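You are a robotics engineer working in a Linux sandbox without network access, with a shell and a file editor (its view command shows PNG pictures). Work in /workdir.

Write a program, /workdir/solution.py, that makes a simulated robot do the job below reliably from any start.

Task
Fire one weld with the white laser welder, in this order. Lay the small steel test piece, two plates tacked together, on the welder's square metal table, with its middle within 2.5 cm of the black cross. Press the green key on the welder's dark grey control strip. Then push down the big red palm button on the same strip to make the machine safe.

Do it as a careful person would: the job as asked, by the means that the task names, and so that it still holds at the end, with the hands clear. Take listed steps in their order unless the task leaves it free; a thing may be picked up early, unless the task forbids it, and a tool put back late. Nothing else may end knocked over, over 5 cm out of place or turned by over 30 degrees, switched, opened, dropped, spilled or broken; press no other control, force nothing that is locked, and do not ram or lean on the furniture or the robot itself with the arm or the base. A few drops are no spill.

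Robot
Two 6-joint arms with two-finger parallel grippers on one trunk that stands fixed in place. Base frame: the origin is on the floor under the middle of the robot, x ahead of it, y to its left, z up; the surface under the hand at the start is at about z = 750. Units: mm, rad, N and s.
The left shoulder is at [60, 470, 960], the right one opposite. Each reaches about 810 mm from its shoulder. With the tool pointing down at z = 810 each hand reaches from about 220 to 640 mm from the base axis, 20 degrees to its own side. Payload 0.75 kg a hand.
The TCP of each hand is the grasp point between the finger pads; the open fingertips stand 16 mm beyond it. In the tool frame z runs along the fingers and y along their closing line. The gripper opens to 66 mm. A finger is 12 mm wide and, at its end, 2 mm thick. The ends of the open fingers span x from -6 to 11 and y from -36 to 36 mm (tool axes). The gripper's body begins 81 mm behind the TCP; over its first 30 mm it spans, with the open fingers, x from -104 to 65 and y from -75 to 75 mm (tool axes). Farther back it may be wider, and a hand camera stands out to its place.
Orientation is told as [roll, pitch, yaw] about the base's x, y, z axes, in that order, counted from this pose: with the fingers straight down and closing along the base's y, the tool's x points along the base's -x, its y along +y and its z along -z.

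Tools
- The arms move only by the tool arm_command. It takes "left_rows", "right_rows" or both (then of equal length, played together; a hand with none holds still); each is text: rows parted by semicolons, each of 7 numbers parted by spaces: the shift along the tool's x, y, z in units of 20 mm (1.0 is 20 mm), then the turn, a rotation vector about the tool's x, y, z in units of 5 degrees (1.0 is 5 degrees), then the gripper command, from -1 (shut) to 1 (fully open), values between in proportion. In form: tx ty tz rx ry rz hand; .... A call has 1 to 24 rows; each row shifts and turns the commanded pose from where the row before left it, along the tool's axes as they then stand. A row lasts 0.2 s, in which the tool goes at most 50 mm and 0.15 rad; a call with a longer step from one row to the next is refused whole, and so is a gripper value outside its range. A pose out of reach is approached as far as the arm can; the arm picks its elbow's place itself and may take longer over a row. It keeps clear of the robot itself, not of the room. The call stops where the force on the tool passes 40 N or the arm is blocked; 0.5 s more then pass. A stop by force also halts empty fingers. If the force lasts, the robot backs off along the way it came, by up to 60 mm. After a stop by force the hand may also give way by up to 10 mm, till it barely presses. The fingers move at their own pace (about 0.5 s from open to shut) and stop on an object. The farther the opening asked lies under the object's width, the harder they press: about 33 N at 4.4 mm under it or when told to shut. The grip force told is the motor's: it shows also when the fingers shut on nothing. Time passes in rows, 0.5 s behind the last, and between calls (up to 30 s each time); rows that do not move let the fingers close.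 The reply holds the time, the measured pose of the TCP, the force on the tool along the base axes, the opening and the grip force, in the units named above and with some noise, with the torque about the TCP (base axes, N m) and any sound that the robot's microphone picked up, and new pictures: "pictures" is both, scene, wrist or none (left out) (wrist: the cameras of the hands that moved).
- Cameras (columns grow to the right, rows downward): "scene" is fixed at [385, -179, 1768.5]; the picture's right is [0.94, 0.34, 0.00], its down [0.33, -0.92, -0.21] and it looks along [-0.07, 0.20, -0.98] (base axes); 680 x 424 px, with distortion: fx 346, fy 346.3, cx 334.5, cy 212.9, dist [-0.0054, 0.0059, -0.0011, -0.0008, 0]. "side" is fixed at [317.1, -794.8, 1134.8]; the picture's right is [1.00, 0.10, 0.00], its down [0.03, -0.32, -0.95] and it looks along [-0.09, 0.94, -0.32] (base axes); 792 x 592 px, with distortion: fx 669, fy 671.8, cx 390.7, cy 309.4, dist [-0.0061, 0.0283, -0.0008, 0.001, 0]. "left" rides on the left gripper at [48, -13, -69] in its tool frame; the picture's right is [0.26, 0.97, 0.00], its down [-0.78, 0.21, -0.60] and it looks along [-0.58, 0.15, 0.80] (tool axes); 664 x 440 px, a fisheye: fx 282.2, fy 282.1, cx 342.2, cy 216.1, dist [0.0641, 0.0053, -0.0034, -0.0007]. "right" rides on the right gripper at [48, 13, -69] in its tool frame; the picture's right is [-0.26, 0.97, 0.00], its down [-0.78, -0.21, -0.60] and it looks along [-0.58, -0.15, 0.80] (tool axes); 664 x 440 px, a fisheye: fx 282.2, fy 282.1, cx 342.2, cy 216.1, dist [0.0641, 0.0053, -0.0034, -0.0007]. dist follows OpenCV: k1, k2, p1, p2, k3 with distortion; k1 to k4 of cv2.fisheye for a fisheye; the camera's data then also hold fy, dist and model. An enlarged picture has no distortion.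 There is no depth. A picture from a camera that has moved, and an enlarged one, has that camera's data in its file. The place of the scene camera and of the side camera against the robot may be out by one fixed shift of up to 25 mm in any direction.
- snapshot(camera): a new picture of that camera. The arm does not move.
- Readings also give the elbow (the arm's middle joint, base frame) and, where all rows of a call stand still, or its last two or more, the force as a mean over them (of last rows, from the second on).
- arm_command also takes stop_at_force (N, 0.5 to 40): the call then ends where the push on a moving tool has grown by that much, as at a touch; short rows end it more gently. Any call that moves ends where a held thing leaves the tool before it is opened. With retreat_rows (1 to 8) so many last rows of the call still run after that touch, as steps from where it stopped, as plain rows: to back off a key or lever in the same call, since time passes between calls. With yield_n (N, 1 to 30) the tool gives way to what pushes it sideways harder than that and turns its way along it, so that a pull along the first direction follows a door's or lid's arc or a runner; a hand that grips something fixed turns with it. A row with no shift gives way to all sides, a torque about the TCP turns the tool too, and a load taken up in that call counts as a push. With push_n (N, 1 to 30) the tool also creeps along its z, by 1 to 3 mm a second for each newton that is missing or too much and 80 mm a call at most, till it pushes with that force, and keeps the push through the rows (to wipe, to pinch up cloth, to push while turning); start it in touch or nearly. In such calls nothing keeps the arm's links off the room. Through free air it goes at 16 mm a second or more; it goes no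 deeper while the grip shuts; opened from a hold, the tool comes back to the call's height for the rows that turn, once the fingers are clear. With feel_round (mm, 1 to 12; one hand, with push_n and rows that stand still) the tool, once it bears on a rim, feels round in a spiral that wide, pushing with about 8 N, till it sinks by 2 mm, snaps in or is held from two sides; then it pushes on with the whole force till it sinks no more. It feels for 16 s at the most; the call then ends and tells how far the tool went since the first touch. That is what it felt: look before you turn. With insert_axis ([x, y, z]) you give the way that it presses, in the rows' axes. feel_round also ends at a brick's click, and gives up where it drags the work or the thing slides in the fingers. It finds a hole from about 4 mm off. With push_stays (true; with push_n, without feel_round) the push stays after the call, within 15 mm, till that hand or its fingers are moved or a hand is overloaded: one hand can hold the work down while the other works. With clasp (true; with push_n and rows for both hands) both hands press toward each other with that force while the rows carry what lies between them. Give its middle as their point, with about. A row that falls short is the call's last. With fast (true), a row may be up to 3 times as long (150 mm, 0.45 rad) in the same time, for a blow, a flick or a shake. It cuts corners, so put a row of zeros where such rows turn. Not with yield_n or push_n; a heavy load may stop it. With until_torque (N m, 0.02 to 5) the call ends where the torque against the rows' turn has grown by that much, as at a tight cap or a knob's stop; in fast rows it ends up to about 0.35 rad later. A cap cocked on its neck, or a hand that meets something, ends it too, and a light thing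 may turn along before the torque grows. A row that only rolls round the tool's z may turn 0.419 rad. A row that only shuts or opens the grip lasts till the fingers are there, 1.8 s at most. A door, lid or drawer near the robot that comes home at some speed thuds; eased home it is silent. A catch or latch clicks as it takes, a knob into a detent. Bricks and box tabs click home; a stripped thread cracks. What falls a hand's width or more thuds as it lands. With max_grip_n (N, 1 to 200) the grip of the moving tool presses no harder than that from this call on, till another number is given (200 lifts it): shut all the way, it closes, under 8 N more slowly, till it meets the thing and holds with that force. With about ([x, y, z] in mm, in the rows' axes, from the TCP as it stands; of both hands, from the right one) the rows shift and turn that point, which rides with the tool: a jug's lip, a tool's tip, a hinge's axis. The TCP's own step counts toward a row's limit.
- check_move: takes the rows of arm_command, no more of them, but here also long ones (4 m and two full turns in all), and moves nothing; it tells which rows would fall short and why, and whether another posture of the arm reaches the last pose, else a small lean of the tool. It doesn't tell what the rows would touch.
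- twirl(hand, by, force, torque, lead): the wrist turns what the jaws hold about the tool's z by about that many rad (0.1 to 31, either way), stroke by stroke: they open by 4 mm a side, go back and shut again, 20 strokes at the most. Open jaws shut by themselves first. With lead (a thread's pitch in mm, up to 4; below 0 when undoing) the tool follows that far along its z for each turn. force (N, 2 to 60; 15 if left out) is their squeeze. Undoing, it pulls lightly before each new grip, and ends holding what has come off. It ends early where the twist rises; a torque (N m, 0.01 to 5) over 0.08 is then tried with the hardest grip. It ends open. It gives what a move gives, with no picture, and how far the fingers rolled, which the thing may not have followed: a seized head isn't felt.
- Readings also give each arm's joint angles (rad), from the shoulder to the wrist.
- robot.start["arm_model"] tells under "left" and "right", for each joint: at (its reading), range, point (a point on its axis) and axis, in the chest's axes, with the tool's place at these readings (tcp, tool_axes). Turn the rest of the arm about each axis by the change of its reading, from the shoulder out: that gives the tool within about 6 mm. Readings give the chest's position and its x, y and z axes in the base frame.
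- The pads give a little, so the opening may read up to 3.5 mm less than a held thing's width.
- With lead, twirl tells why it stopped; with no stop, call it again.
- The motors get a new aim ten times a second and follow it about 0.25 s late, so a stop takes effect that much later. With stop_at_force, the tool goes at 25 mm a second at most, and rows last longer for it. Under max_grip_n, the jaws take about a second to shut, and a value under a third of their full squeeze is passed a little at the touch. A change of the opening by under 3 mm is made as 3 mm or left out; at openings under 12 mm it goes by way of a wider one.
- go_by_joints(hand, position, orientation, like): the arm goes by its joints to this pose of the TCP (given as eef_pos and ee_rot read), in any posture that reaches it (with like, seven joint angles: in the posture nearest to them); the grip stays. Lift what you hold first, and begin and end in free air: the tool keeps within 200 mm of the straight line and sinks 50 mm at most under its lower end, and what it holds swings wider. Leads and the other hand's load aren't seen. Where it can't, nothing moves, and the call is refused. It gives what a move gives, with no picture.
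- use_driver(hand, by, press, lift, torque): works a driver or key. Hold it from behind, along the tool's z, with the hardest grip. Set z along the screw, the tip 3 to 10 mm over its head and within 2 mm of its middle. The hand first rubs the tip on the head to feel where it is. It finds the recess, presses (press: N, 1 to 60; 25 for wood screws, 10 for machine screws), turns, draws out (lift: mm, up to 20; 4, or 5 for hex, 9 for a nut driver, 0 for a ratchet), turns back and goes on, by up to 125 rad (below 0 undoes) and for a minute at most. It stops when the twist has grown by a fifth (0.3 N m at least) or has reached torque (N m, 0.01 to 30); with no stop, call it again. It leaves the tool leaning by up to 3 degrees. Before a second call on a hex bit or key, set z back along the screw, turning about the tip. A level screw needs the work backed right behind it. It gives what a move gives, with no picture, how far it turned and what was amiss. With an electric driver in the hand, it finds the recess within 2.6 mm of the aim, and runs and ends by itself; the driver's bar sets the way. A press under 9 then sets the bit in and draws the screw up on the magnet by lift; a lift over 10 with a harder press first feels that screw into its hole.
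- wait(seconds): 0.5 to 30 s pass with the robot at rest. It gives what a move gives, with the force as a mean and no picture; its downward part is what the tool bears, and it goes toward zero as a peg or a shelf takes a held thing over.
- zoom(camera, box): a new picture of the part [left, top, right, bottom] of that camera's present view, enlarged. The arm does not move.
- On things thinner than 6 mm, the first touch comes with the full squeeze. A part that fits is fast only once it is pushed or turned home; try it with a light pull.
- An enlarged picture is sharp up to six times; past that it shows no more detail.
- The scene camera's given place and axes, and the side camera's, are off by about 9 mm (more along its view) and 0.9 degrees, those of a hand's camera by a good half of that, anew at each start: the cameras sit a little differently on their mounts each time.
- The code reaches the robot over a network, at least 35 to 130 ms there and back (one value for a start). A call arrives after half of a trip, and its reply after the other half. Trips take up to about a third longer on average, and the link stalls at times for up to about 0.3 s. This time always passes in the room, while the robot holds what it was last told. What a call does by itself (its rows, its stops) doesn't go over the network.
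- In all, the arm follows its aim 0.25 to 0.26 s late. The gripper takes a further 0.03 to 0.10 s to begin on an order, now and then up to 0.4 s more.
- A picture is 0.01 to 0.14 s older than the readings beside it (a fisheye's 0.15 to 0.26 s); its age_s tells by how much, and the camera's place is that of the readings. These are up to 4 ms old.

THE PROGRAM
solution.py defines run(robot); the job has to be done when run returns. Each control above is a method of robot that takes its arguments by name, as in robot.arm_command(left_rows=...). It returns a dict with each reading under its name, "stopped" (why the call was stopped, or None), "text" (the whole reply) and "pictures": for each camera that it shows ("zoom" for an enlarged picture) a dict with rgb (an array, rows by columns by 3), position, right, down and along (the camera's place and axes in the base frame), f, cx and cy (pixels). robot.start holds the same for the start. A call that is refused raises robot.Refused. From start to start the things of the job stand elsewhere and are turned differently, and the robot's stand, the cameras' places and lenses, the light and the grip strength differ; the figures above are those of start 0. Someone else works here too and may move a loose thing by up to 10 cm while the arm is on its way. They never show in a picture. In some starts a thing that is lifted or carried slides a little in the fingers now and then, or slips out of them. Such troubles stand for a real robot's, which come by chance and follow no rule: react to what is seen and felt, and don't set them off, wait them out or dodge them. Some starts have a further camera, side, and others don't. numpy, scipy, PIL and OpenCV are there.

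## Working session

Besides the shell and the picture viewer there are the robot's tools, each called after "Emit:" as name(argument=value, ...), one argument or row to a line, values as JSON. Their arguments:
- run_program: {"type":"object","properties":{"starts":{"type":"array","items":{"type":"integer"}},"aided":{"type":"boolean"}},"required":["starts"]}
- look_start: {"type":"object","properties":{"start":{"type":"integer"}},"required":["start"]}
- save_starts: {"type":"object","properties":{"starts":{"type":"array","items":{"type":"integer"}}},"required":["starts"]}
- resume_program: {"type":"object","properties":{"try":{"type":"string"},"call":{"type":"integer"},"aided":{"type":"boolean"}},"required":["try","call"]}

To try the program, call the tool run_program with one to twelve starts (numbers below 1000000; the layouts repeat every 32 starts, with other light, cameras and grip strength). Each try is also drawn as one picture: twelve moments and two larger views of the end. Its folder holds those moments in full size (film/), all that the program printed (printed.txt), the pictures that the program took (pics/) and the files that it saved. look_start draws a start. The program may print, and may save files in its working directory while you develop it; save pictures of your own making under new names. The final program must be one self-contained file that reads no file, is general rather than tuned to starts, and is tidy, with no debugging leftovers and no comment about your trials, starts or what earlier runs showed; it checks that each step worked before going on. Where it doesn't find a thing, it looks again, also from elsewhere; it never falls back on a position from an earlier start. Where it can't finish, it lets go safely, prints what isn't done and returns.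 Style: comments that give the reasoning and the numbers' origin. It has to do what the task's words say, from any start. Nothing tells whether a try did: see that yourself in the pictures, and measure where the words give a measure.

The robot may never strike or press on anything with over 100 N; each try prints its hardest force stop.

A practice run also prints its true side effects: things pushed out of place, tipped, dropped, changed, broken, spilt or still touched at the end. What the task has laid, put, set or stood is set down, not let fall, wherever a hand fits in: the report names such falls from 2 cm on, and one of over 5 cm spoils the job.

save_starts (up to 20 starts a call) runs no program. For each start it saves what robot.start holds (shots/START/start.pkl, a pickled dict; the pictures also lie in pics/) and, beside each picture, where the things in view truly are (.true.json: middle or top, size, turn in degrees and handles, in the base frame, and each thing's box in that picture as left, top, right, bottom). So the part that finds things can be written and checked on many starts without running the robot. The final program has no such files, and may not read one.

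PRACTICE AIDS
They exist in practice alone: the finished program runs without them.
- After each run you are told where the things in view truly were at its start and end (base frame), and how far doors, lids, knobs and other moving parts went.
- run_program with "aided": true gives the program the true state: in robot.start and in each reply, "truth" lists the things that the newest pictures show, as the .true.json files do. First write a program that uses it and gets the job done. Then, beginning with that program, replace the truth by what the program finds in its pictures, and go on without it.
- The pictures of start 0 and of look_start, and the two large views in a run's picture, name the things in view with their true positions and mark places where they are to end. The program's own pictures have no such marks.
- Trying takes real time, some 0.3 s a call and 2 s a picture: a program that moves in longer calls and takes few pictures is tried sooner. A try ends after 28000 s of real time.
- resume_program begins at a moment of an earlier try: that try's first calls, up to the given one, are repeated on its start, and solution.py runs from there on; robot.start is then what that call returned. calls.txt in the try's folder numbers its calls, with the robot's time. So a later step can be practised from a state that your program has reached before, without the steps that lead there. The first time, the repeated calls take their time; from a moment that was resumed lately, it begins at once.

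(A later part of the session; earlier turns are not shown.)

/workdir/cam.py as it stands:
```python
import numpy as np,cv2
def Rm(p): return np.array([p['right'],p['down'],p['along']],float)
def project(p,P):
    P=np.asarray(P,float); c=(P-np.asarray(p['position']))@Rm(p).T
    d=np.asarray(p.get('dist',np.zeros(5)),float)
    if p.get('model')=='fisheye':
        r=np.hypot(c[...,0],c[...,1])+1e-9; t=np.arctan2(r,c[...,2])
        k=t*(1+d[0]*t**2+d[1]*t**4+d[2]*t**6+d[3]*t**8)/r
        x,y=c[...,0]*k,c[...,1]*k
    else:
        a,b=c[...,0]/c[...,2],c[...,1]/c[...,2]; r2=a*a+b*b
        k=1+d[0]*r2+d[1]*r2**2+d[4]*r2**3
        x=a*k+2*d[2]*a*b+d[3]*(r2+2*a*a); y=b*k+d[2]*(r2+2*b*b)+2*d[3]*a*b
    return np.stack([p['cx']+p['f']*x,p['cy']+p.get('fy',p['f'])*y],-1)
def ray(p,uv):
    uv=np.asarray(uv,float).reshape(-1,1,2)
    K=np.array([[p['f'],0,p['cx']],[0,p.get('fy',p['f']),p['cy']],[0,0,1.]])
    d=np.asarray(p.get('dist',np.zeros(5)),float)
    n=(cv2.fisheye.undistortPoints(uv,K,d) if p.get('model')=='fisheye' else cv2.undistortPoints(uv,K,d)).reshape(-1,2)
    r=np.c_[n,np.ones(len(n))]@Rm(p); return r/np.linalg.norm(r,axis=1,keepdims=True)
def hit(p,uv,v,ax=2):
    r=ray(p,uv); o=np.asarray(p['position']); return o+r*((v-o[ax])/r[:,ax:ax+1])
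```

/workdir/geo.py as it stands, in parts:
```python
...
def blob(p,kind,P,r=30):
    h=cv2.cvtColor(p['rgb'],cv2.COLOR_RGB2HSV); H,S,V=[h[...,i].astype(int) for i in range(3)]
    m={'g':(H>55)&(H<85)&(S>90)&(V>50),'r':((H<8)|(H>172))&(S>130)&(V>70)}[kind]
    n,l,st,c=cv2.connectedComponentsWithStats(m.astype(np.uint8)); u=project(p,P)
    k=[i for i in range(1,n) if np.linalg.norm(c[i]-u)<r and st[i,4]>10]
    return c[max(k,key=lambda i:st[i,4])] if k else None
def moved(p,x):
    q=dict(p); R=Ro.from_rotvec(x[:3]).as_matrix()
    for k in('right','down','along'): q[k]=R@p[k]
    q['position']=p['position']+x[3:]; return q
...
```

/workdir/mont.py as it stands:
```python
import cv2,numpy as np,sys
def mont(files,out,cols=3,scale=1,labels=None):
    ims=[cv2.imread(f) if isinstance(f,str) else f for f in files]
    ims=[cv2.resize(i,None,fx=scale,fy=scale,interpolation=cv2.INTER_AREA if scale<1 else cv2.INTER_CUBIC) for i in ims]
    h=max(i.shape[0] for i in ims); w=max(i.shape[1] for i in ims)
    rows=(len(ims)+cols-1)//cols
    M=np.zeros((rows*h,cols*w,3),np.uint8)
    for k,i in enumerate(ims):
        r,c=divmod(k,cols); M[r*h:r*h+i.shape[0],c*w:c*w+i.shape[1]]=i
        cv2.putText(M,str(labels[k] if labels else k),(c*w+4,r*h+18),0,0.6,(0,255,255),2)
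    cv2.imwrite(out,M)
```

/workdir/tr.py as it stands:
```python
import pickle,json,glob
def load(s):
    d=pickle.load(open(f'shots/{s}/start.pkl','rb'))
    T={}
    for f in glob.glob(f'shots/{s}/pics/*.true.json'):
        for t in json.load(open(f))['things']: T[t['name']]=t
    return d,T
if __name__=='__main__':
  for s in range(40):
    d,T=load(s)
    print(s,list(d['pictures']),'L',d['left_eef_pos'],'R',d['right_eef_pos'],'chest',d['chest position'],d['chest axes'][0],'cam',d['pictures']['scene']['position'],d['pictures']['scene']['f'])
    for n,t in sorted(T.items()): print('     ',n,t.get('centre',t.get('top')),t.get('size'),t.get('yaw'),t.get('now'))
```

View /workdir/v/sd.png

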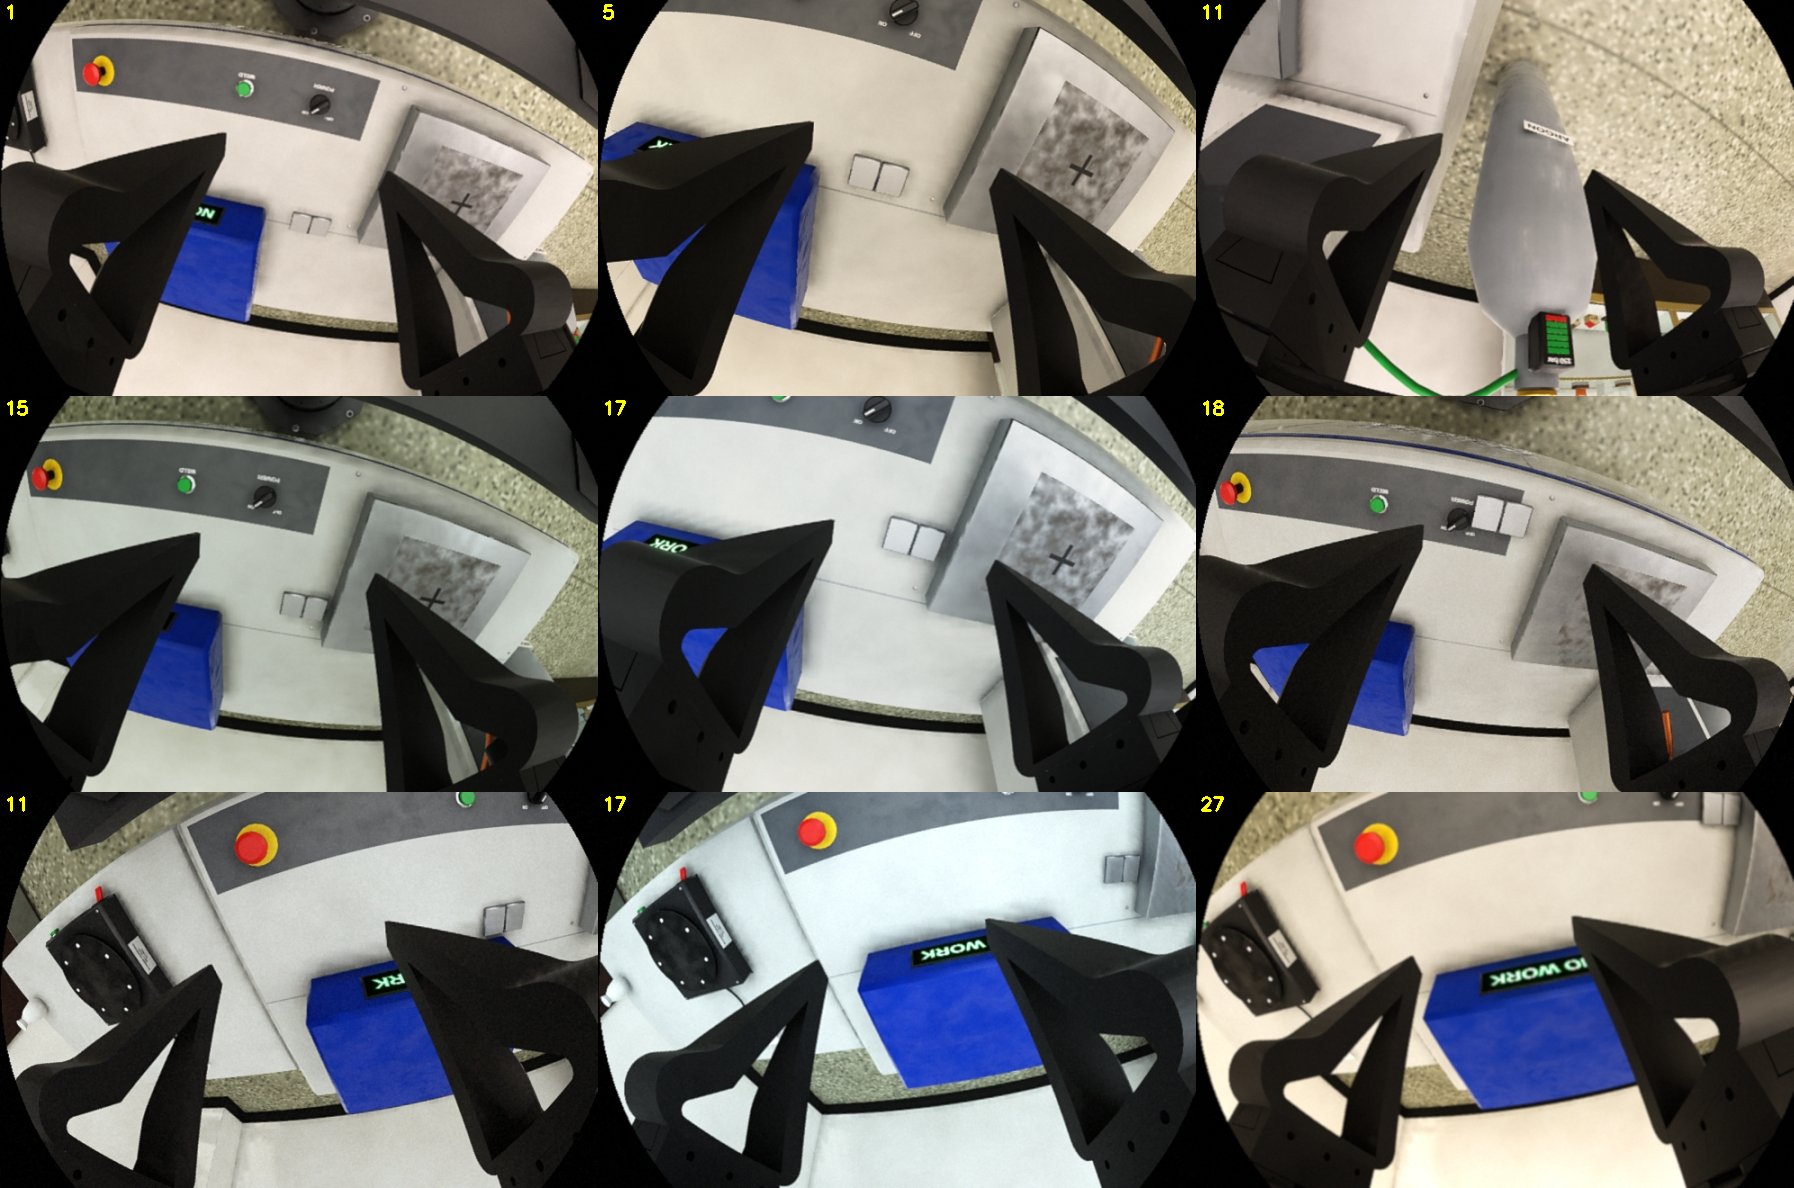

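```bash
cd /workdir; cat > fit0.py <<'E'
from geo import *
from scipy import ndimage as ni
R0=np.diag([-1.,1,-1])
def tool(d,h): return np.array(d[h+'_eef_pos']),Ro.from_euler('xyz',d[h+'_ee_rot']).as_matrix()@R0
def rect(x0,x1,y0,y1,z,step=8):
    P=[];N=[]
    for a,b,n in (((x0,y0),(x0,y1),(-1,0)),((x1,y0),(x1,y1),(1,0)),((x0,y0),(x1,y0),(0,-1)),((x0,y1),(x1,y1),(0,1))):
        a,b=np.array(a),np.array(b); k=int(np.linalg.norm(a-b)/step)
        for t in (np.arange(k)+.5)/k: P.append([*(a+(b-a)*t),z]); N.append([*n,0])
    return np.array(P),np.array(N,float)
E=[rect(-150,-45,-780,-220,750.5),rect(-90,90,-100,100,790.2)]
EP=np.vstack([e[0] for e in E]);EN=np.vstack([e[1] for e in E])
def search(p,g,P,N,w):
    u=project(p,P); T=np.cross(N,[0,0,1]); t=project(p,P+T)-u; n=np.c_[t[:,1],-t[:,0]]; n/=np.linalg.norm(n,axis=1,keepdims=True)
    n*=np.sign(((project(p,P+N)-u)*n).sum(1))[:,None]
    s=np.arange(-w-2,w+2.01,.25); q=u[:,None]+n[:,None]*s[None,:,None]
    v=ni.map_coordinates(g,[q[...,1],q[...,0]],order=1,cval=np.nan)
    dv=v[:,8:]-v[:,:-8]; lo=ni.minimum_filter1d(np.nan_to_num(v),25,axis=1)[:,4:-4]; dv=np.where(lo>45,np.nan_to_num(dv),0)
    k=dv.argmax(1); st=dv.max(1)
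    return u+n*s[4:-4][k][:,None],n,st>15
def fitcam(p,o):
    g=cv2.GaussianBlur(p['rgb'].astype(np.float32).mean(2),(0,0),.8)
    x=np.zeros(6); B=[(P,blob(p,k,P,50)) for k,P in(('g',o+[-90,-420,759]),('r',o+[-90,-700,776]))]; B=[b for b in B if b[1] is not None]
    if B: x=least_squares(lambda x:np.r_[np.concatenate([project(moved(p,x),P)-u for P,u in B]),x[:3]/.05,x[3:]/5],x).x
    for w in (25,15,8,5,3,3):
        m,n,ok=search(moved(p,x),g,EP+o,EN,w)
        f=lambda x:np.r_[((project(moved(p,x),EP[ok]+o)-m[ok])*n[ok]).sum(1),x[:3]/.1,x[3:]/30]
        r=least_squares(f,x,loss='cauchy',f_scale=w/5,x_scale=[.01]*3+[3]*3); x=r.x
    return x,(abs(r.fun[:-6])<1).sum(),np.median(abs(r.fun)),(m,n,ok)
if __name__=='__main__':
  for h in('left','right'):
    for s in range(0,20):
        d,T=load(s); o=np.array(T['laser welder table']['top'])*[1,1,0]; p=d['pictures'][h]; t,R=tool(d,h)
        x,n,e,_=fitcam(p,o)
        tip=x[3:]+(Ro.from_rotvec(x[:3]).as_matrix()-np.eye(3))@(t-p['position'])
        print(h,s,R.T@(p['position']-t),np.round(R.T@p['along']*100),p['f'],'rot',np.degrees(x[:3]),'pos',x[3:],'tcp',tip,n,round(e,2))
E
python3 fit0.py
```

```text
left 0 [ 47.8 -12.9 -68.8] [-58.  15.  80.] 282.2 rot [2.3 7.3 2.9] pos [59.8 21.9  2.5] tcp [49.8 26.9 -2.2] 90 0.67
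left 1 [ 47.8 -12.7 -68.5] [-58.  15.  80.] 282.2 rot [-3.8  0.2 -2.2] pos [-12.7   2.1   6.3] tcp [-12.6  -4.2   5.4] 208 0.25
left 2 [ 47.5 -12.7 -68.8] [-58.  15.  80.] 282.2 rot [-2.   2.5 -1.7] pos [ 3.8  2.3 -2.2] tcp [ 1.1 -1.5 -4.5] 166 0.25
left 3 [ 47.6 -12.8 -68.7] [-58.  16.  80.] 282.2 rot [-5.4 -1.5 -3.6] pos [-12.4  52.9   4.5] tcp [-10.   43.4   4.9] 127 0.29
left 4 [ 47.6 -12.4 -68.5] [-58.  15.  80.] 282.2 rot [-9.1 -5.5  1.2] pos [-19.9  30.9   9.3] tcp [-13.7  21.2  12.7] 113 0.26
left 5 [ 47.6 -12.8 -68.5] [-58.  15.  80.] 282.2 rot [-9.6  2.6  2.9] pos [ 4.9 61.5 16.8] tcp [ 1.2 52.  13.3] 115 0.28
left 6 [ 47.5 -12.6 -68.5] [-58.  15.  80.] 282.2 rot [ 3.   2.1 -1.9] pos [13.5 10.1 -2.6] tcp [11.5 12.2 -3.6] 174 0.25
left 7 [ 47.7 -12.6 -68.5] [-58.  15.  80.] 282.2 rot [-3.6  8.4 -1.2] pos [57.5 24.  -4.9] tcp [ 47.1  18.5 -11.7] 109 0.55
left 8 [ 47.8 -12.7 -68.6] [-58.  15.  80.] 282.2 rot [-3.4  0.6 -3.7] pos [-7.4  1.2  4.4] tcp [-7.5 -5.8  3.2] 189 0.24
left 9 [ 47.6 -12.7 -68.9] [-58.  16.  80.] 282.2 rot [-6.5 -7.8 -2.8] pos [-22.8  39.4  15.9] tcp [-13.3  29.4  22. ] 117 0.25
left 10 [ 47.8 -12.6 -68.5] [-58.  15.  80.] 282.2 rot [-9.2 -1.  -2.4] pos [-13.2  64.2  23.4] tcp [-11.8  51.   23.1] 121 0.25
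left 11 [ 47.5 -12.8 -68.4] [-58.  15.  80.] 282.2 rot [ 0.  0. -0.] pos [-0. -0. -0.] tcp [-0. -0. -0.] 0 0.0
left 12 [ 47.4 -12.4 -68.7] [-58.  15.  80.] 282.2 rot [-0.6  2.3 -0.3] pos [ 1.8  7.9 -0.9] tcp [-1.   6.9 -2.9] 137 0.24
left 13 [ 47.7 -12.8 -68.8] [-58.  15.  80.] 282.2 rot [ 2.6  1.  -4.3] pos [ 8.1 10.1  1.2] tcp [7.8 9.7 1. ] 190 0.24
left 14 [ 47.6 -12.3 -68.9] [-58.  15.  80.] 282.2 rot [-0.2 -0.8  2.2] pos [-4.9 -5.3 -2.8] tcp [-4.4 -3.7 -2.2] 191 0.24
left 15 [ 47.5 -12.5 -68.6] [-58.  15.  80.] 282.2 rot [-0.8  1.8 -2.1] pos [-5.5 14.  -2.7] tcp [-7.2 11.2 -4.3] 197 0.25
left 16 [ 47.6 -12.5 -68.6] [-58.  15.  80.] 282.2 rot [ -5.2  -7.2 -10.1] pos [-17.3  28.2 -26.9] tcp [ -8.   13.  -20.9] 154 0.5
left 17 [ 47.4 -12.4 -68.6] [-58.  15.  80.] 282.2 rot [ 0.1 -0.2  2.4] pos [-0.4 -6.2  4.2] tcp [-0.8 -4.1  4.5] 114 0.23
left 18 [ 47.6 -12.5 -68.5] [-58.  15.  80.] 282.2 rot [-3.  12.1 -0.9] pos [71.8 47.5  6.7] tcp [56.4 43.1 -2.3] 119 0.45
left 19 [ 47.6 -12.7 -68.5] [-58.  15.  80.] 282.2 rot [-0.1 -0.5 -1.5] pos [ 0.6  4.  -2.9] tcp [ 1.4  2.6 -2.5] 187 0.25
right 0 [ 48.9  14.8 -67.4] [-58. -15.  80.] 282.2 rot [-5.1 11.7 -0.7] pos [78.4 64.4 18.7] tcp [63.6 57.5 12. ] 118 0.5
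right 1 [ 48.4  14.7 -67.4] [-58. -15.  80.] 282.2 rot [ 6.2 -9.8  0.6] pos [-59.9 -60.  -36.5] tcp [-48.8 -52.4 -28.6] 113 0.53
right 2 [ 48.6  14.6 -67. ] [-58. -15.  80.] 282.2 rot [ 1.5 -2.4  0.1] pos [-13.1   3.8   8.2] tcp [-10.3   5.7   9.8] 175 0.24
right 3 [ 48.5  14.6 -67.2] [-58. -15.  80.] 282.2 rot [ 1.5  2.4 -1.5] pos [-2.5 -3.8 14.1] tcp [-5.8 -3.3 11.7] 167 0.23
right 4 [ 48.7  14.8 -67.6] [-58. -15.  80.] 282.2 rot [0.7 1.5 0.5] pos [-0.1 -2.8  5.6] tcp [-1.8 -1.5  4.1] 178 0.24
right 5 [ 48.8  14.5 -67.6] [-58. -15.  80.] 282.2 rot [ 3.9 -0.   1. ] pos [-9.7  3.1  2.8] tcp [-9.4  8.6  2. ] 149 0.24
right 6 [ 47.6  14.4 -66.1] [-58. -15.  80.] 282.2 rot [ 2.2 -1.8 -0.3] pos [-13.5  10.   14.2] tcp [-11.5  12.3  15.2] 129 0.19
right 7 [ 48.5  14.9 -67.7] [-58. -15.  80.] 282.2 rot [-0.5  0.6 -0.8] pos [-9.9 -2.1  8.2] tcp [-10.9  -3.4   7.8] 186 0.22
right 8 [ 48.9  14.9 -67.3] [-58. -15.  80.] 282.2 rot [-0.1  0.7 -2. ] pos [-7.9  4.   8.6] tcp [-9.3  2.2  8. ] 180 0.24
right 9 [ 48.3  14.5 -67.5] [-58. -15.  80.] 282.2 rot [-0.5  0.8  2.3] pos [ 0.3 -9.3  0.8] tcp [-0.  -7.9  0.2] 182 0.22
right 10 [ 48.7  14.2 -67.4] [-58. -15.  80.] 282.2 rot [ 0.6 -1.6  0. ] pos [ 3.6  8.3 -0.1] tcp [5.4 9.  1.1] 122 0.24
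right 11 [ 48.5  14.8 -67.4] [-58. -15.  80.] 282.2 rot [-0.8 -1.2 -2.1] pos [ 1.9  0.4 -0.3] tcp [ 2.7 -2.4  0.9] 96 0.24
right 12 [ 48.8  14.6 -67.3] [-58. -15.  80.] 282.2 rot [ 2.9  0.4 -2. ] pos [-2.8  6.6 -2.5] tcp [-3.8  8.4 -3.6] 153 0.24
right 13 [ 49.   14.6 -67.3] [-58. -15.  80.] 282.2 rot [-0.2  0.1 -0.1] pos [-5.9 -4.2  7.3] tcp [-6.  -4.5  7.2] 182 0.23
right 14 [ 48.3  14.5 -67.5] [-58. -15.  80.] 282.2 rot [ 6.8 -9.5  0.2] pos [-61.4 -31.7 -17.9] tcp [-50.7 -23.9 -10.4] 109 0.31
right 15 [ 48.7  14.5 -67.2] [-58. -15.  80.] 282.2 rot [  0.1 -14.3  -2.2] pos [-99.7 -19.6 -18.1] tcp [-85.1 -21.6  -4.2] 99 0.27
right 16 [ 48.7  14.8 -67.1] [-58. -15.  80.] 282.2 rot [-1.7  0.5  0.5] pos [ 4.6 -6.6 -4.2] tcp [ 4.1 -8.1 -4.1] 179 0.24
right 17 [ 48.6  14.4 -67.4] [-58. -15.  80.] 282.2 rot [ 3.6 -1.8  0.6] pos [ -3.1 -24.1  14.8] tcp [ -0.9 -19.4  15.5] 106 0.24
right 18 [ 46.4  14.1 -64.3] [-58. -15.  80.] 282.2 rot [ 2.6 -0.5 -0.9] pos [-13.6  -2.1  18. ] tcp [-13.3   0.1  17.7] 150 0.17
right 19 [ 48.5  14.5 -67.1] [-58. -15.  80.] 282.2 rot [ 5.7  2.7 -6. ] pos [-5.1 -0.4  7.1] tcp [-9.9  1.7  3.6] 163 0.24
```

```bash
cd /workdir; cat > solution.py <<'E'
import numpy as np, pickle
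from scipy.spatial.transform import Rotation as Ro
np.set_printoptions(precision=1,suppress=True,linewidth=200)
R0=np.diag([-1.,1,-1])
LOG=[]
def pose(d,h): return np.array(d[h+'_eef_pos']),Ro.from_euler('xyz',d[h+'_ee_rot']).as_matrix()@R0
def ori(yaw,tilt=0): return Ro.from_euler('ZY',[yaw,-tilt],degrees=True).as_matrix()@R0
class Arm:
    def __init__(s,robot,h):
        s.r=robot;s.h=h;s.p,s.R=pose(robot.start,h);s.g=1
    def go(s,p=None,R=None,step=30,still=0,tag='',**kw):
        p=s.p if p is None else np.array(p,float); R=s.R if R is None else R
        rv=Ro.from_matrix(s.R.T@R).as_rotvec(); n=int(max(1,np.ceil(np.linalg.norm(p-s.p)/step),np.ceil(np.linalg.norm(rv)/.11)))
        rows=[];Rk=s.R
        for k in range(n):
            rows.append([*(Rk.T@(p-s.p)/n/20),*(np.degrees(rv)/n/5),s.g]); Rk=Rk@Ro.from_rotvec(rv/n).as_matrix()
        rows+=[[0]*6+[s.g]]*still
        d=s.r.arm_command(**{s.h+'_rows':';'.join(' '.join('%.4f'%v for v in r) for r in rows)},**kw)
        s.p,s.R=p,R; q,Q=pose(d,s.h); LOG.append((tag,d))
        print(tag,'t',d['clock'],'cmd',p,'err',q-p,np.degrees(Ro.from_matrix(Q@R.T).as_rotvec()),'F',d[s.h+'_ft_force'],'w',d[s.h+'_grip_width'],d['stopped'])
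        return d
def run(robot):
    L=Arm(robot,'left');Rr=Arm(robot,'right')
    L.go();L.go()
    Rr.go([330,-450,1050])
    L.go([360,80,950],tag='s',still=2,pictures='both');L.go();L.go()
    for k in range(4): L.go(L.p+[2,2,0])
    for k in range(4): L.go(L.p+[0,0,2])
    for g in (.3,-.4,-1):
        L.g=g;L.go(still=4,tag='g',pictures='wrist')
    L.go([400,60,930],ori(0,-15),tag='s',still=2,pictures='wrist')
    L.g=1
    L.go([447,22,900],ori(-90,20),tag='s',still=2,pictures='wrist')
    L.go([447,22,830],tag='s',still=2,pictures='wrist')
    L.go([447,22,795],tag='s',still=2,pictures='both')
    L.go([510,50,795])
    for k in range(14): d=L.go(L.p-[0,0,3],still=2,tag='dn')
    print(d['text'])
    L.go(tag='touch',pictures='both')
    L.go([510,50,795])
    d=L.go([510,50,745],step=3,stop_at_force=6); print(d['text'])
    L.go();L.go(L.p+[0,0,50])
    print(robot.check_move(left_rows='0 0 -2 0 0 0 1; -20 0 0 0 0 0 1')['text'])
    pickle.dump(LOG,open('log.pkl','wb'))
E
```

```text
(no output)
```

Emit:
run_program(
  starts=[0],
  aided=true,
)

```text
start 0: the program ran to its end; ended at 50 s after 42 calls; force stops 0; side effects: none; picture: runs/003_start0/film.png
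truly, at the start (base frame, mm): tacked steel coupon middle [447.0, 22.0, 754.0], turned -90.0 degrees; laser welder table top [470.0, 350.0, 790.0], turned -90.0 degrees; laser welder weld key middle [380.0, -70.0, 756.0], slid to -0.0 (shut 0.0, open 4.0); laser welder emergency stop middle [380.0, -350.0, 774.0], slid to 0.0 (shut 0.0, open 8.0); laser welder main switch middle [380.0, 50.0, 761.0], turned to 90.0 degrees (shut 0.0, open 90.0)
truly, at the end (base frame, mm): tacked steel coupon middle [445.0, 23.0, 754.0], turned -86.0 degrees; laser welder table top [470.0, 350.0, 790.0], turned -90.0 degrees; laser welder weld key middle [380.0, -70.0, 756.0], slid to -0.0 (shut 0.0, open 4.0); laser welder emergency stop middle [380.0, -350.0, 774.0], slid to 0.0 (shut 0.0, open 8.0); laser welder main switch middle [380.0, 50.0, 761.0], turned to 90.0 degrees (shut 0.0, open 90.0); scanner turntable power switch middle [337.0, -642.0, 742.0], turned to -0.0 degrees (shut 0.0, open 50.0); scanner turntable platter middle [470.0, -730.0, 782.0], turned to 0.0 degrees (shut 0.0, open 360.0); scanner turntable middle [470.0, -730.0, 747.0], turned -90.0 degrees
truly, parts that move: laser welder weld key slides from 0 (shut) to 4 (open) mm: -0 at the start, -0 to -0 on the way, -0 at the end; laser welder emergency stop slides from 0 (shut) to 8 (open) mm: 0 at the start, 0 to 0 on the way, 0 at the end; laser welder main switch turns from 0 (shut) to 90 (open) degrees: 90 at the start, 90 to 90 on the way, 90 at the end; scanner turntable power switch turns from 0 (shut) to 50 (open) degrees: -0 at the start, -0 to -0 on the way, -0 at the end; scanner turntable platter turns from 0 (shut) to 360 (open) degrees: 0 at the start, 0 to 0 on the way, 0 at the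 end
, -1.566]
left_ft_force: [-17.4, 15.0, 20.6]
left_mean force: [-17.94, 14.84, 20.27]
left_torque: [0.78, -0.07, 0.14]
left_grip_width: 64.4
left_grip_force: 0.1
left_joint angles: [0.663, 1.045, 0.0, 0.848, 0.325, 1.035, -1.038]
left_elbow: [288.1, 292.1, 1059.1]
right_eef_pos: [331.1, -450.2, 1046.7]
right_ee_rot: [0.0, 0.019, 0.0]
right_ft_force: [11.2, 1.7, 5.6]
right_mean force: [11.7, 1.74, 5.98]
right_torque: [-0.1, 0.39, -0.02]
right_grip_width: 66.1
right_grip_force: 0.1
right_joint angles: [0.072, -0.274, 0.0, 1.906, 0.002, 1.529, 0.072]
right_elbow: [35.9, -471.9, 1265.1]
left joints allow a turn about the tool's z of: [1.92, -4.014]
chest position: [-0.6, 0.3, 960.1]
chest axes: [[1.0, 0.0, 0.0006], [0.0, 1.0, -0.0002], [-0.0006, 0.0002, 1.0]]
touch t 45.3 cmd [510.  50. 753.] err [ 4.3 -4.3 24.5] [-0.9 -0.4  0.4] F [-17.2, 14.7, 21.1] w 64.4 None
 t 46.4 cmd [510.  50. 795.] err [ -1.6   0.  -16.1] [ 0.4  1.1 -0.1] F [19.4, -15.8, -6.1] w 66.1 None
 t 47.6 cmd [510.  50. 745.] err [-2.1  0.3 33.7] [ 0.4  1.1 -0. ] F [-4.0, 3.6, 0.7] w 66.1 stopped in row 3 (left hand): the force on the tool changed by as much as was asked; the commanded pose now lies on the row's line, as far along as the tool got
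clock: 47.6
left_eef_pos: [507.9, 50.3, 778.7]
left_ee_rot: [-0.021, -0.342, -1.564]
left_ft_force: [-4.0, 3.6, 0.7]
left_torque: [0.04, 0.17, -0.04]
left_grip_width: 66.1
left_grip_force: 0.0
left_joint angles: [0.663, 1.037, 0.0, 0.853, 0.318, 1.073, -1.033]
left_elbow: [287.0, 292.2, 1061.1]
right_eef_pos: [331.1, -449.8, 1046.7]
right_ee_rot: [0.003, 0.02, 0.0]
right_ft_force: [0.9, 1.4, 1.4]
right_torque: [-0.13, 0.18, -0.01]
right_grip_width: 66.1
right_grip_force: 0.1
right_joint angles: [0.072, -0.274, 0.0, 1.906, 0.005, 1.529, 0.07]
right_elbow: [35.9, -471.9, 1265.1]
left joints allow a turn about the tool's z of: [1.92, -4.014]
chest position: [-0.1, 0.1, 960.1]
chest axes: [[1.0, 0.0, 0.0], [0.0, 1.0, 0.0], [0.0, 0.0, 1.0]]
stopped in row 3 (left hand): the force on the tool changed by as much as was asked; the commanded pose now lies on the row's line, as far along as the tool got
 t 48.4 cmd [510.  50. 745.] err [-1.1 -0.5 33.5] [ 0.2  0.9 -0. ] F [14.8, -13.0, 0.9] w 65.8 None
 t 49.5 cmd [510.  50. 795.] err [-4.6  3.8 18.3] [1.2 1.8 0.3] F [17.5, -13.5, -6.5] w 66.1 None
left hand would fall short: row 2 (row 2: joint 2 at its end (1 is at the shoulder); short by 348.0 mm and 0.0 rad; no clear posture reaches the last pose from here)
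```

```bash
cd /workdir; grep ' cmd ' runs/003_start0/printed.txt; ls runs/003_start0 runs/003_start0/pics
```

```text
 t 0.8 cmd [ 337.4  107.  1005.3] err [-0.3  0.3  0. ] [ 0.1  0.1 -0. ] F [-1.8, 3.9, -2.7] w 66.1 None
 t 1.6 cmd [ 337.4  107.  1005.3] err [-0.3  0.3  0. ] [ 0.1  0.1 -0. ] F [-2.5, 3.1, -2.8] w 66.1 None
 t 3.9 cmd [ 330. -450. 1050.] err [ 1.2  0.6 -2.9] [0.6 0.7 0.1] F [13.0, 1.4, 6.5] w 66.1 None
s t 5.5 cmd [360.  80. 950.] err [-1.3  0.   4.7] [-0.2 -0.2  0. ] F [-7.9, 9.1, -0.5] w 66.1 None
 t 6.3 cmd [360.  80. 950.] err [-1.3  0.   4.7] [-0.2 -0.2  0. ] F [-8.5, 9.6, -0.8] w 66.1 None
 t 7.0 cmd [360.  80. 950.] err [-1.3  0.   4.7] [-0.2 -0.2  0. ] F [-7.7, 8.8, -0.2] w 66.1 None
 t 7.8 cmd [362.  82. 950.] err [-1.7 -0.9  4.6] [-0.3 -0.2  0. ] F [-6.8, 7.2, 0.1] w 66.1 None
 t 8.6 cmd [364.  84. 950.] err [-1.7 -1.9  4.6] [-0.4 -0.3  0. ] F [-3.2, 2.3, 3.1] w 66.1 None
 t 9.3 cmd [366.  86. 950.] err [-1.2 -2.3  4.5] [-0.4 -0.3  0. ] F [1.7, -2.3, 3.2] w 66.1 None
 t 10.1 cmd [368.  88. 950.] err [-1.  -2.1  4.5] [-0.4 -0.3  0. ] F [-2.4, 3.5, 1.3] w 66.1 None
 t 10.8 cmd [368.  88. 952.] err [-1.1 -1.9  2.5] [-0.4 -0.3  0. ] F [-7.7, 8.0, -2.0] w 66.1 None
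 t 11.6 cmd [368.  88. 954.] err [-1.3 -1.2  0.6] [-0.1 -0.1  0. ] F [-10.3, 11.0, -4.9] w 66.1 None
 t 12.4 cmd [368.  88. 956.] err [-0.9 -0.8 -0.2] [-0.2 -0.1  0. ] F [-10.2, 12.4, -5.1] w 66.1 None
 t 13.1 cmd [368.  88. 958.] err [-1.1 -0.3 -1.7] [0. 0. 0.] F [-7.4, 6.8, -3.4] w 66.1 None
g t 14.9 cmd [368.  88. 958.] err [-0.9 -0.1  0.7] [ 0.1  0.1 -0. ] F [-9.3, 9.2, -2.7] w 43.1 None
g t 16.6 cmd [368.  88. 958.] err [-0.3 -1.   0.8] [-0.2 -0.1  0. ] F [2.7, -5.1, 3.7] w 19.9 None
g t 18.4 cmd [368.  88. 958.] err [-0.3 -1.   0.7] [-0.2 -0.1  0. ] F [-5.3, 5.2, -2.3] w 0.0 None
s t 20.0 cmd [400.  60. 930.] err [-0.7 -0.7  3.8] [-0.3 -0.4 -0.3] F [-21.6, 21.9, -5.6] w 0.0 None
s t 24.2 cmd [447.  22. 900.] err [ -0.7  -1.6 -11.4] [1.1 0.7 0. ] F [16.9, -15.8, 0.9] w 66.1 None
s t 25.8 cmd [447.  22. 830.] err [ 1.6 -4.5  7.1] [-0.2 -0.6 -0.1] F [3.4, -3.9, 5.2] w 66.1 None
s t 27.1 cmd [447.  22. 795.] err [ 1.5 -3.3  8.3] [-0.2 -0.6 -0.1] F [1.4, -2.2, 5.3] w 66.1 None
 t 28.3 cmd [510.  50. 795.] err [-1.6 -3.5  1.6] [ 0.  -0.1  0.1] F [-20.2, 15.7, 2.6] w 66.1 None
dn t 29.5 cmd [510.  50. 792.] err [-1.3 -3.6  1.5] [ 0.2 -0.  -0. ] F [-21.3, 15.4, 2.3] w 66.1 None
dn t 30.6 cmd [510.  50. 789.] err [-0.1 -3.   1.8] [ 0.2 -0.1 -0.1] F [-10.6, 6.8, 3.9] w 66.1 None
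dn t 31.8 cmd [510.  50. 786.] err [-0.1 -3.   3.7] [ 0.2 -0.1 -0.1] F [-16.3, 12.6, 4.1] w 66.1 None
dn t 33.0 cmd [510.  50. 783.] err [-0.1 -4.1  5. ] [-0.2  0.  -0.1] F [-14.2, 10.5, 3.4] w 66.1 None
dn t 34.1 cmd [510.  50. 780.] err [ 0.4 -2.9  4.8] [-0.2  0.1 -0.1] F [-15.5, 11.6, 3.2] w 66.1 None
dn t 35.3 cmd [510.  50. 777.] err [ 0.9 -3.2  7.1] [-0.3  0.  -0.1] F [-3.6, 1.8, 4.9] w 66.1 None
dn t 36.5 cmd [510.  50. 774.] err [ 1.  -3.1  6.3] [-0.3 -0.1 -0.1] F [5.9, -4.9, 3.3] w 66.1 None
dn t 37.6 cmd [510.  50. 771.] err [ 1.2 -3.1  8.3] [-0.4 -0.1  0. ] F [-11.3, 9.6, 6.1] w 65.8 None
dn t 38.8 cmd [510.  50. 768.] err [ 2.1 -3.4  9.9] [-0.5 -0.3  0.1] F [-1.6, 1.9, 6.7] w 65.8 None
dn t 39.9 cmd [510.  50. 765.] err [ 2.3 -3.3 12.7] [-0.5 -0.3  0.1] F [-21.7, 18.8, 10.2] w 65.5 None
dn t 41.1 cmd [510.  50. 762.] err [ 2.6 -3.6 15.6] [-0.6 -0.4  0.2] F [-22.7, 18.2, 12.7] w 65.0 None
dn t 42.2 cmd [510.  50. 759.] err [ 3.6 -4.2 18.6] [-0.7 -0.5  0.3] F [-23.5, 18.0, 15.4] w 65.0 None
dn t 43.4 cmd [510.  50. 756.] err [ 3.7 -4.3 21.5] [-0.7 -0.4  0.3] F [-18.2, 15.2, 18.4] w 64.7 None
dn t 44.6 cmd [510.  50. 753.] err [ 4.3 -4.3 24.5] [-0.9 -0.4  0.4] F [-17.4, 15.0, 20.6] w 64.4 None
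touch t 45.3 cmd [510.  50. 753.] err [ 4.3 -4.3 24.5] [-0.9 -0.4  0.4] F [-17.2, 14.7, 21.1] w 64.4 None
 t 46.4 cmd [510.  50. 795.] err [ -1.6   0.  -16.1] [ 0.4  1.1 -0.1] F [19.4, -15.8, -6.1] w 66.1 None
 t 47.6 cmd [510.  50. 745.] err [-2.1  0.3 33.7] [ 0.4  1.1 -0. ] F [-4.0, 3.6, 0.7] w 66.1 stopped in row 3 (left hand): the force on the tool changed by as much as was asked; the commanded pose now lies on the row's line, as far along as the tool got
 t 48.4 cmd [510.  50. 745.] err [-1.1 -0.5 33.5] [ 0.2  0.9 -0. ] F [14.8, -13.0, 0.9] w 65.8 None
 t 49.5 cmd [510.  50. 795.] err [-4.6  3.8 18.3] [1.2 1.8 0.3] F [17.5, -13.5, -6.5] w 66.1 None
runs/003_start0:
calls.txt
film
film.png
log.pkl
pics
printed.txt
solution.py

runs/003_start0/pics:
000_left.json
000_left.png
000_right.json
000_right.png
000_scene.json
000_scene.png
000_side.json
000_side.png
004_left.json
004_left.png
004_scene.json
004_scene.png
016_left.json
016_left.png
017_left.json
017_left.png
019_left.json
019_left.png
020_left.json
020_left.png
021_left.json
021_left.png
023_left.json
023_left.png
024_left.json
024_left.png
024_scene.json
024_scene.png
043_left.json
043_left.png
043_scene.json
043_scene.png
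```

```bash
cd /workdir; cat > kin.py <<'E'
import numpy as np
from scipy.spatial.transform import Rotation as Ro
J=[0,1,3,4,5,6]
class Kin:
    def __init__(s,start,h):
        m=start['arm_model'][h]; c=np.array(start['chest position'])
        s.at=np.array(m['at'])[J]; s.pt=np.array(m['point'])[J]+c; s.ax=np.array(m['axis'])[J]; s.rng=np.array(m['range'])[J]
        s.ax/=np.linalg.norm(s.ax,axis=1,keepdims=True)
        s.tcp=np.array(m['tcp'])+c; s.R=Ro.from_matrix(np.array(m['tool_axes']).T).as_matrix()
    def fk(s,q):
        R=np.eye(3);t=np.zeros(3);P=[];A=[]
        for p,a,M in zip(s.pt,s.ax,Ro.from_rotvec(s.ax*(q-s.at)[:,None]).as_matrix()):
            P.append(R@p+t);A.append(R@a); t=t+R@(p-M@p); R=R@M
        return R@s.tcp+t,R@s.R,np.array(P),np.array(A)
    def ik(s,p,R,q):
        q=np.array(q,float)
        for _ in range(40):
            t,Q,P,A=s.fk(q); e=np.r_[p-t,200*Ro.from_matrix(R@Q.T).as_rotvec()]
            if np.linalg.norm(e)<.01: return q
            Jm=np.r_[np.cross(A,t-P).T,200*A.T]; dq=np.linalg.solve(Jm.T@Jm+9*np.eye(6),Jm.T@e); q+=dq*min(1,.4/abs(dq).max())
        return None
E
python3 -c "
from kin import *
from tr import *
import re,solution as S
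np.set_printoptions(precision=1,suppress=True,linewidth=200)
d0,_=load(0);K=Kin(d0,'left')
L=pickle.load(open('runs/003_start0/log.pkl','rb'))
lines=[l for l in open('runs/003_start0/printed.txt') if ' cmd ' in l]
for i,((tag,d),l) in enumerate(zip(L,lines)):
    if i<3 or i>37: continue
    c=np.array(re.search(r'cmd \[(.*?)\]',l).group(1).split(),float)
    R=S.pose(d0,'left')[1] if i<17 else S.ori(0,-15) if i==17 else S.ori(-90,20)
    q=np.array(d['left_joint angles'])[J]; qc=K.ik(c,R,q)
    print(i,tag,q*1000,(qc-q)*1000,K.fk(q)[0]-d['left_eef_pos'])
from mont import *
mont(['runs/003_start0/pics/%03d_left.png'%k for k in (4,19,20,21,23,24,43)]+['runs/003_start0/pics/043_scene.png'],'v/a.png',3,.9)
"
```

```text
3 s [ 916.  499. 1208.    5. 1445.  913.] [-2.7 10.4 -1.8 -0.5 -4.  -3.1] [-0.5  0.1 -0.1]
4  [ 916.  499. 1208.    5. 1445.  913.] [-2.7 10.4 -1.8 -0.5 -4.  -3.1] [-0.5  0.1 -0.1]
5  [ 916.  499. 1208.    5. 1445.  913.] [-2.7 10.4 -1.8 -0.5 -4.  -3.1] [-0.5  0.1 -0.1]
6  [ 911.  499. 1208.    5. 1443.  909.] [-3.3  9.   0.5 -0.5 -2.8 -4.8] [ 0.1  0.1 -0. ]
7  [ 908.  499. 1208.    5. 1442.  904.] [-6.   7.7  2.6 -0.6 -2.7 -5.5] [-0.6 -0.1 -0. ]
8  [ 901.  499. 1208.    5. 1442.  899.] [-4.7  6.5  4.6 -0.7 -3.5 -6.1] [-0.4  0.4  0.1]
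9  [ 895.  499. 1208.    5. 1442.  892.] [-4.4  5.3  6.6 -0.8 -4.2 -4.8] [-0.3  0.   0.1]
10  [ 894.  499. 1208.    5. 1442.  892.] [-3.4  4.2  1.7 -0.8  1.8 -4.8] [0.2 0.1 0.1]
11  [ 894.  499. 1208.    5. 1447.  892.] [-3.4  3.1 -3.2 -0.8  2.8 -4.8] [-0.2  0.2 -0. ]
12  [ 892.  499. 1204.    5. 1450.  890.] [-1.4  2.1 -4.3 -0.8  5.9 -2.7] [ 0.3  0.2 -0. ]
13  [ 892.  499. 1203.    5. 1456.  890.] [-1.4  1.1 -8.3 -0.8  5.9 -2.7] [-0.1  0.4 -0.2]
14 g [ 892.  497. 1196.    5. 1466.  890.] [-1.4  3.2 -1.4 -0.8 -4.1 -2.7] [-0.5  0.5  0.5]
15 g [ 892.  499. 1194.    5. 1459.  890.] [-1.4  1.2  0.6 -0.8  2.9 -2.7] [ 0.1 -0.1 -0.1]
16 g [ 892.  497. 1194.    5. 1459.  890.] [-1.4  3.1  0.6 -0.8  2.9 -2.7] [ 0.1 -0.1  1. ]
17 s [ 812.  860.  656.  192. 1798.  833.] [-3.9  9.5 -3.7  1.8  1.3  1.4] [-0.7 -0.3  0.1]
18 s [ 780.  773.  984.  260. 1169. -864.] [ -4.1 -29.1  19.9   9.  -10.6 -10.9] [0.4 0.4 0.2]
19 s [ 782.  822. 1075.  286. 1004. -918.] [ -6.1   0.9  22.6   9.  -11.5 -11.4] [-0.6 -0.1  0. ]
20 s [ 780.  869. 1103.  302.  932. -946.] [ -4.1   8.5  14.    8.6 -10.1 -10.4] [-0.1 -0.1  0.5]
21  [  670.  1002.   864.   305.  1072. -1018.] [ -6.6  -0.7   6.8   6.3  -1.4 -13.1] [ 0.5  0.5 -0.1]
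22 dn [  670.  1011.   857.   307.  1075. -1021.] [ -6.6  -5.   14.9   5.3  -9.9 -12.2] [-0.1  0.3 -0.3]
23 dn [  668.  1018.   852.   307.  1072. -1025.] [ -4.6  -7.2  20.9   6.3 -12.4 -10.2] [ 0.2  0.2 -0.1]
24 dn [  668.  1019.   853.   307.  1070. -1025.] [ -4.6  -3.4  20.7   7.3 -15.8 -12.2] [0.2 0.3 0.1]
25 dn [  668.  1023.   853.   316.  1065. -1031.] [ -4.6  -2.4  21.3  -0.8 -16.1  -8.2] [-0.3  0.  -0. ]
26 dn [  665.  1028.   853.   318.  1061. -1037.] [ -1.6  -2.4  21.8  -1.8 -17.3  -4.1] [0.3 0.1 0.3]
27 dn [  665.  1030.   852.   318.  1058. -1037.] [ -1.6   0.7  23.1  -0.8 -19.4  -6.1] [0.3 0.1 0.2]
28 dn [  665.  1035.   857.   319.  1047. -1040.] [ -1.6   0.9  18.3  -0.8 -13.5  -5. ] [ 0.2  0.2 -0.2]
29 dn [  665.  1035.   857.   319.  1045. -1040.] [ -1.6   6.1  18.3   0.2 -16.5  -6.9] [0.3 0.1 0.8]
30 dn [  665.  1038.   857.   321.  1038. -1042.] [ -1.6   8.4  18.1  -0.8 -14.4  -6.8] [ 0.  -0.2  0.7]
31 dn [  665.  1038.   857.   321.  1038. -1040.] [ -1.6  13.8  17.8   0.2 -19.2 -10.7] [-0.2 -0.3  0.9]
32 dn [  665.  1040.   855.   321.  1038. -1040.] [ -1.6  17.3  19.3   1.1 -24.  -12.6] [-0.3 -0.2  0.5]
33 dn [  665.  1044.   850.   321.  1037. -1038.] [ -1.6  18.9  23.7   2.1 -27.7 -16.4] [-0.6 -0.1 -0.3]
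34 dn [  663.  1044.   848.   323.  1037. -1038.] [  0.4  24.5  25.    1.1 -32.3 -18.3] [0.4 0.3 0.5]
35 dn [  663.  1045.   848.   325.  1035. -1038.] [  0.4  29.2  24.    0.1 -34.8 -20.1] [-0.2 -0.1  0.1]
36 touch [  663.  1045.   848.   325.  1035. -1038.] [  0.4  29.2  24.    0.1 -34.8 -20.1] [-0.2 -0.1  0.1]
37  [  663.  1040.   848.   319.  1077. -1035.] [  0.4 -38.7  22.8  -7.7  -6.4   3.9] [-0.3 -0.1  0. ]
```

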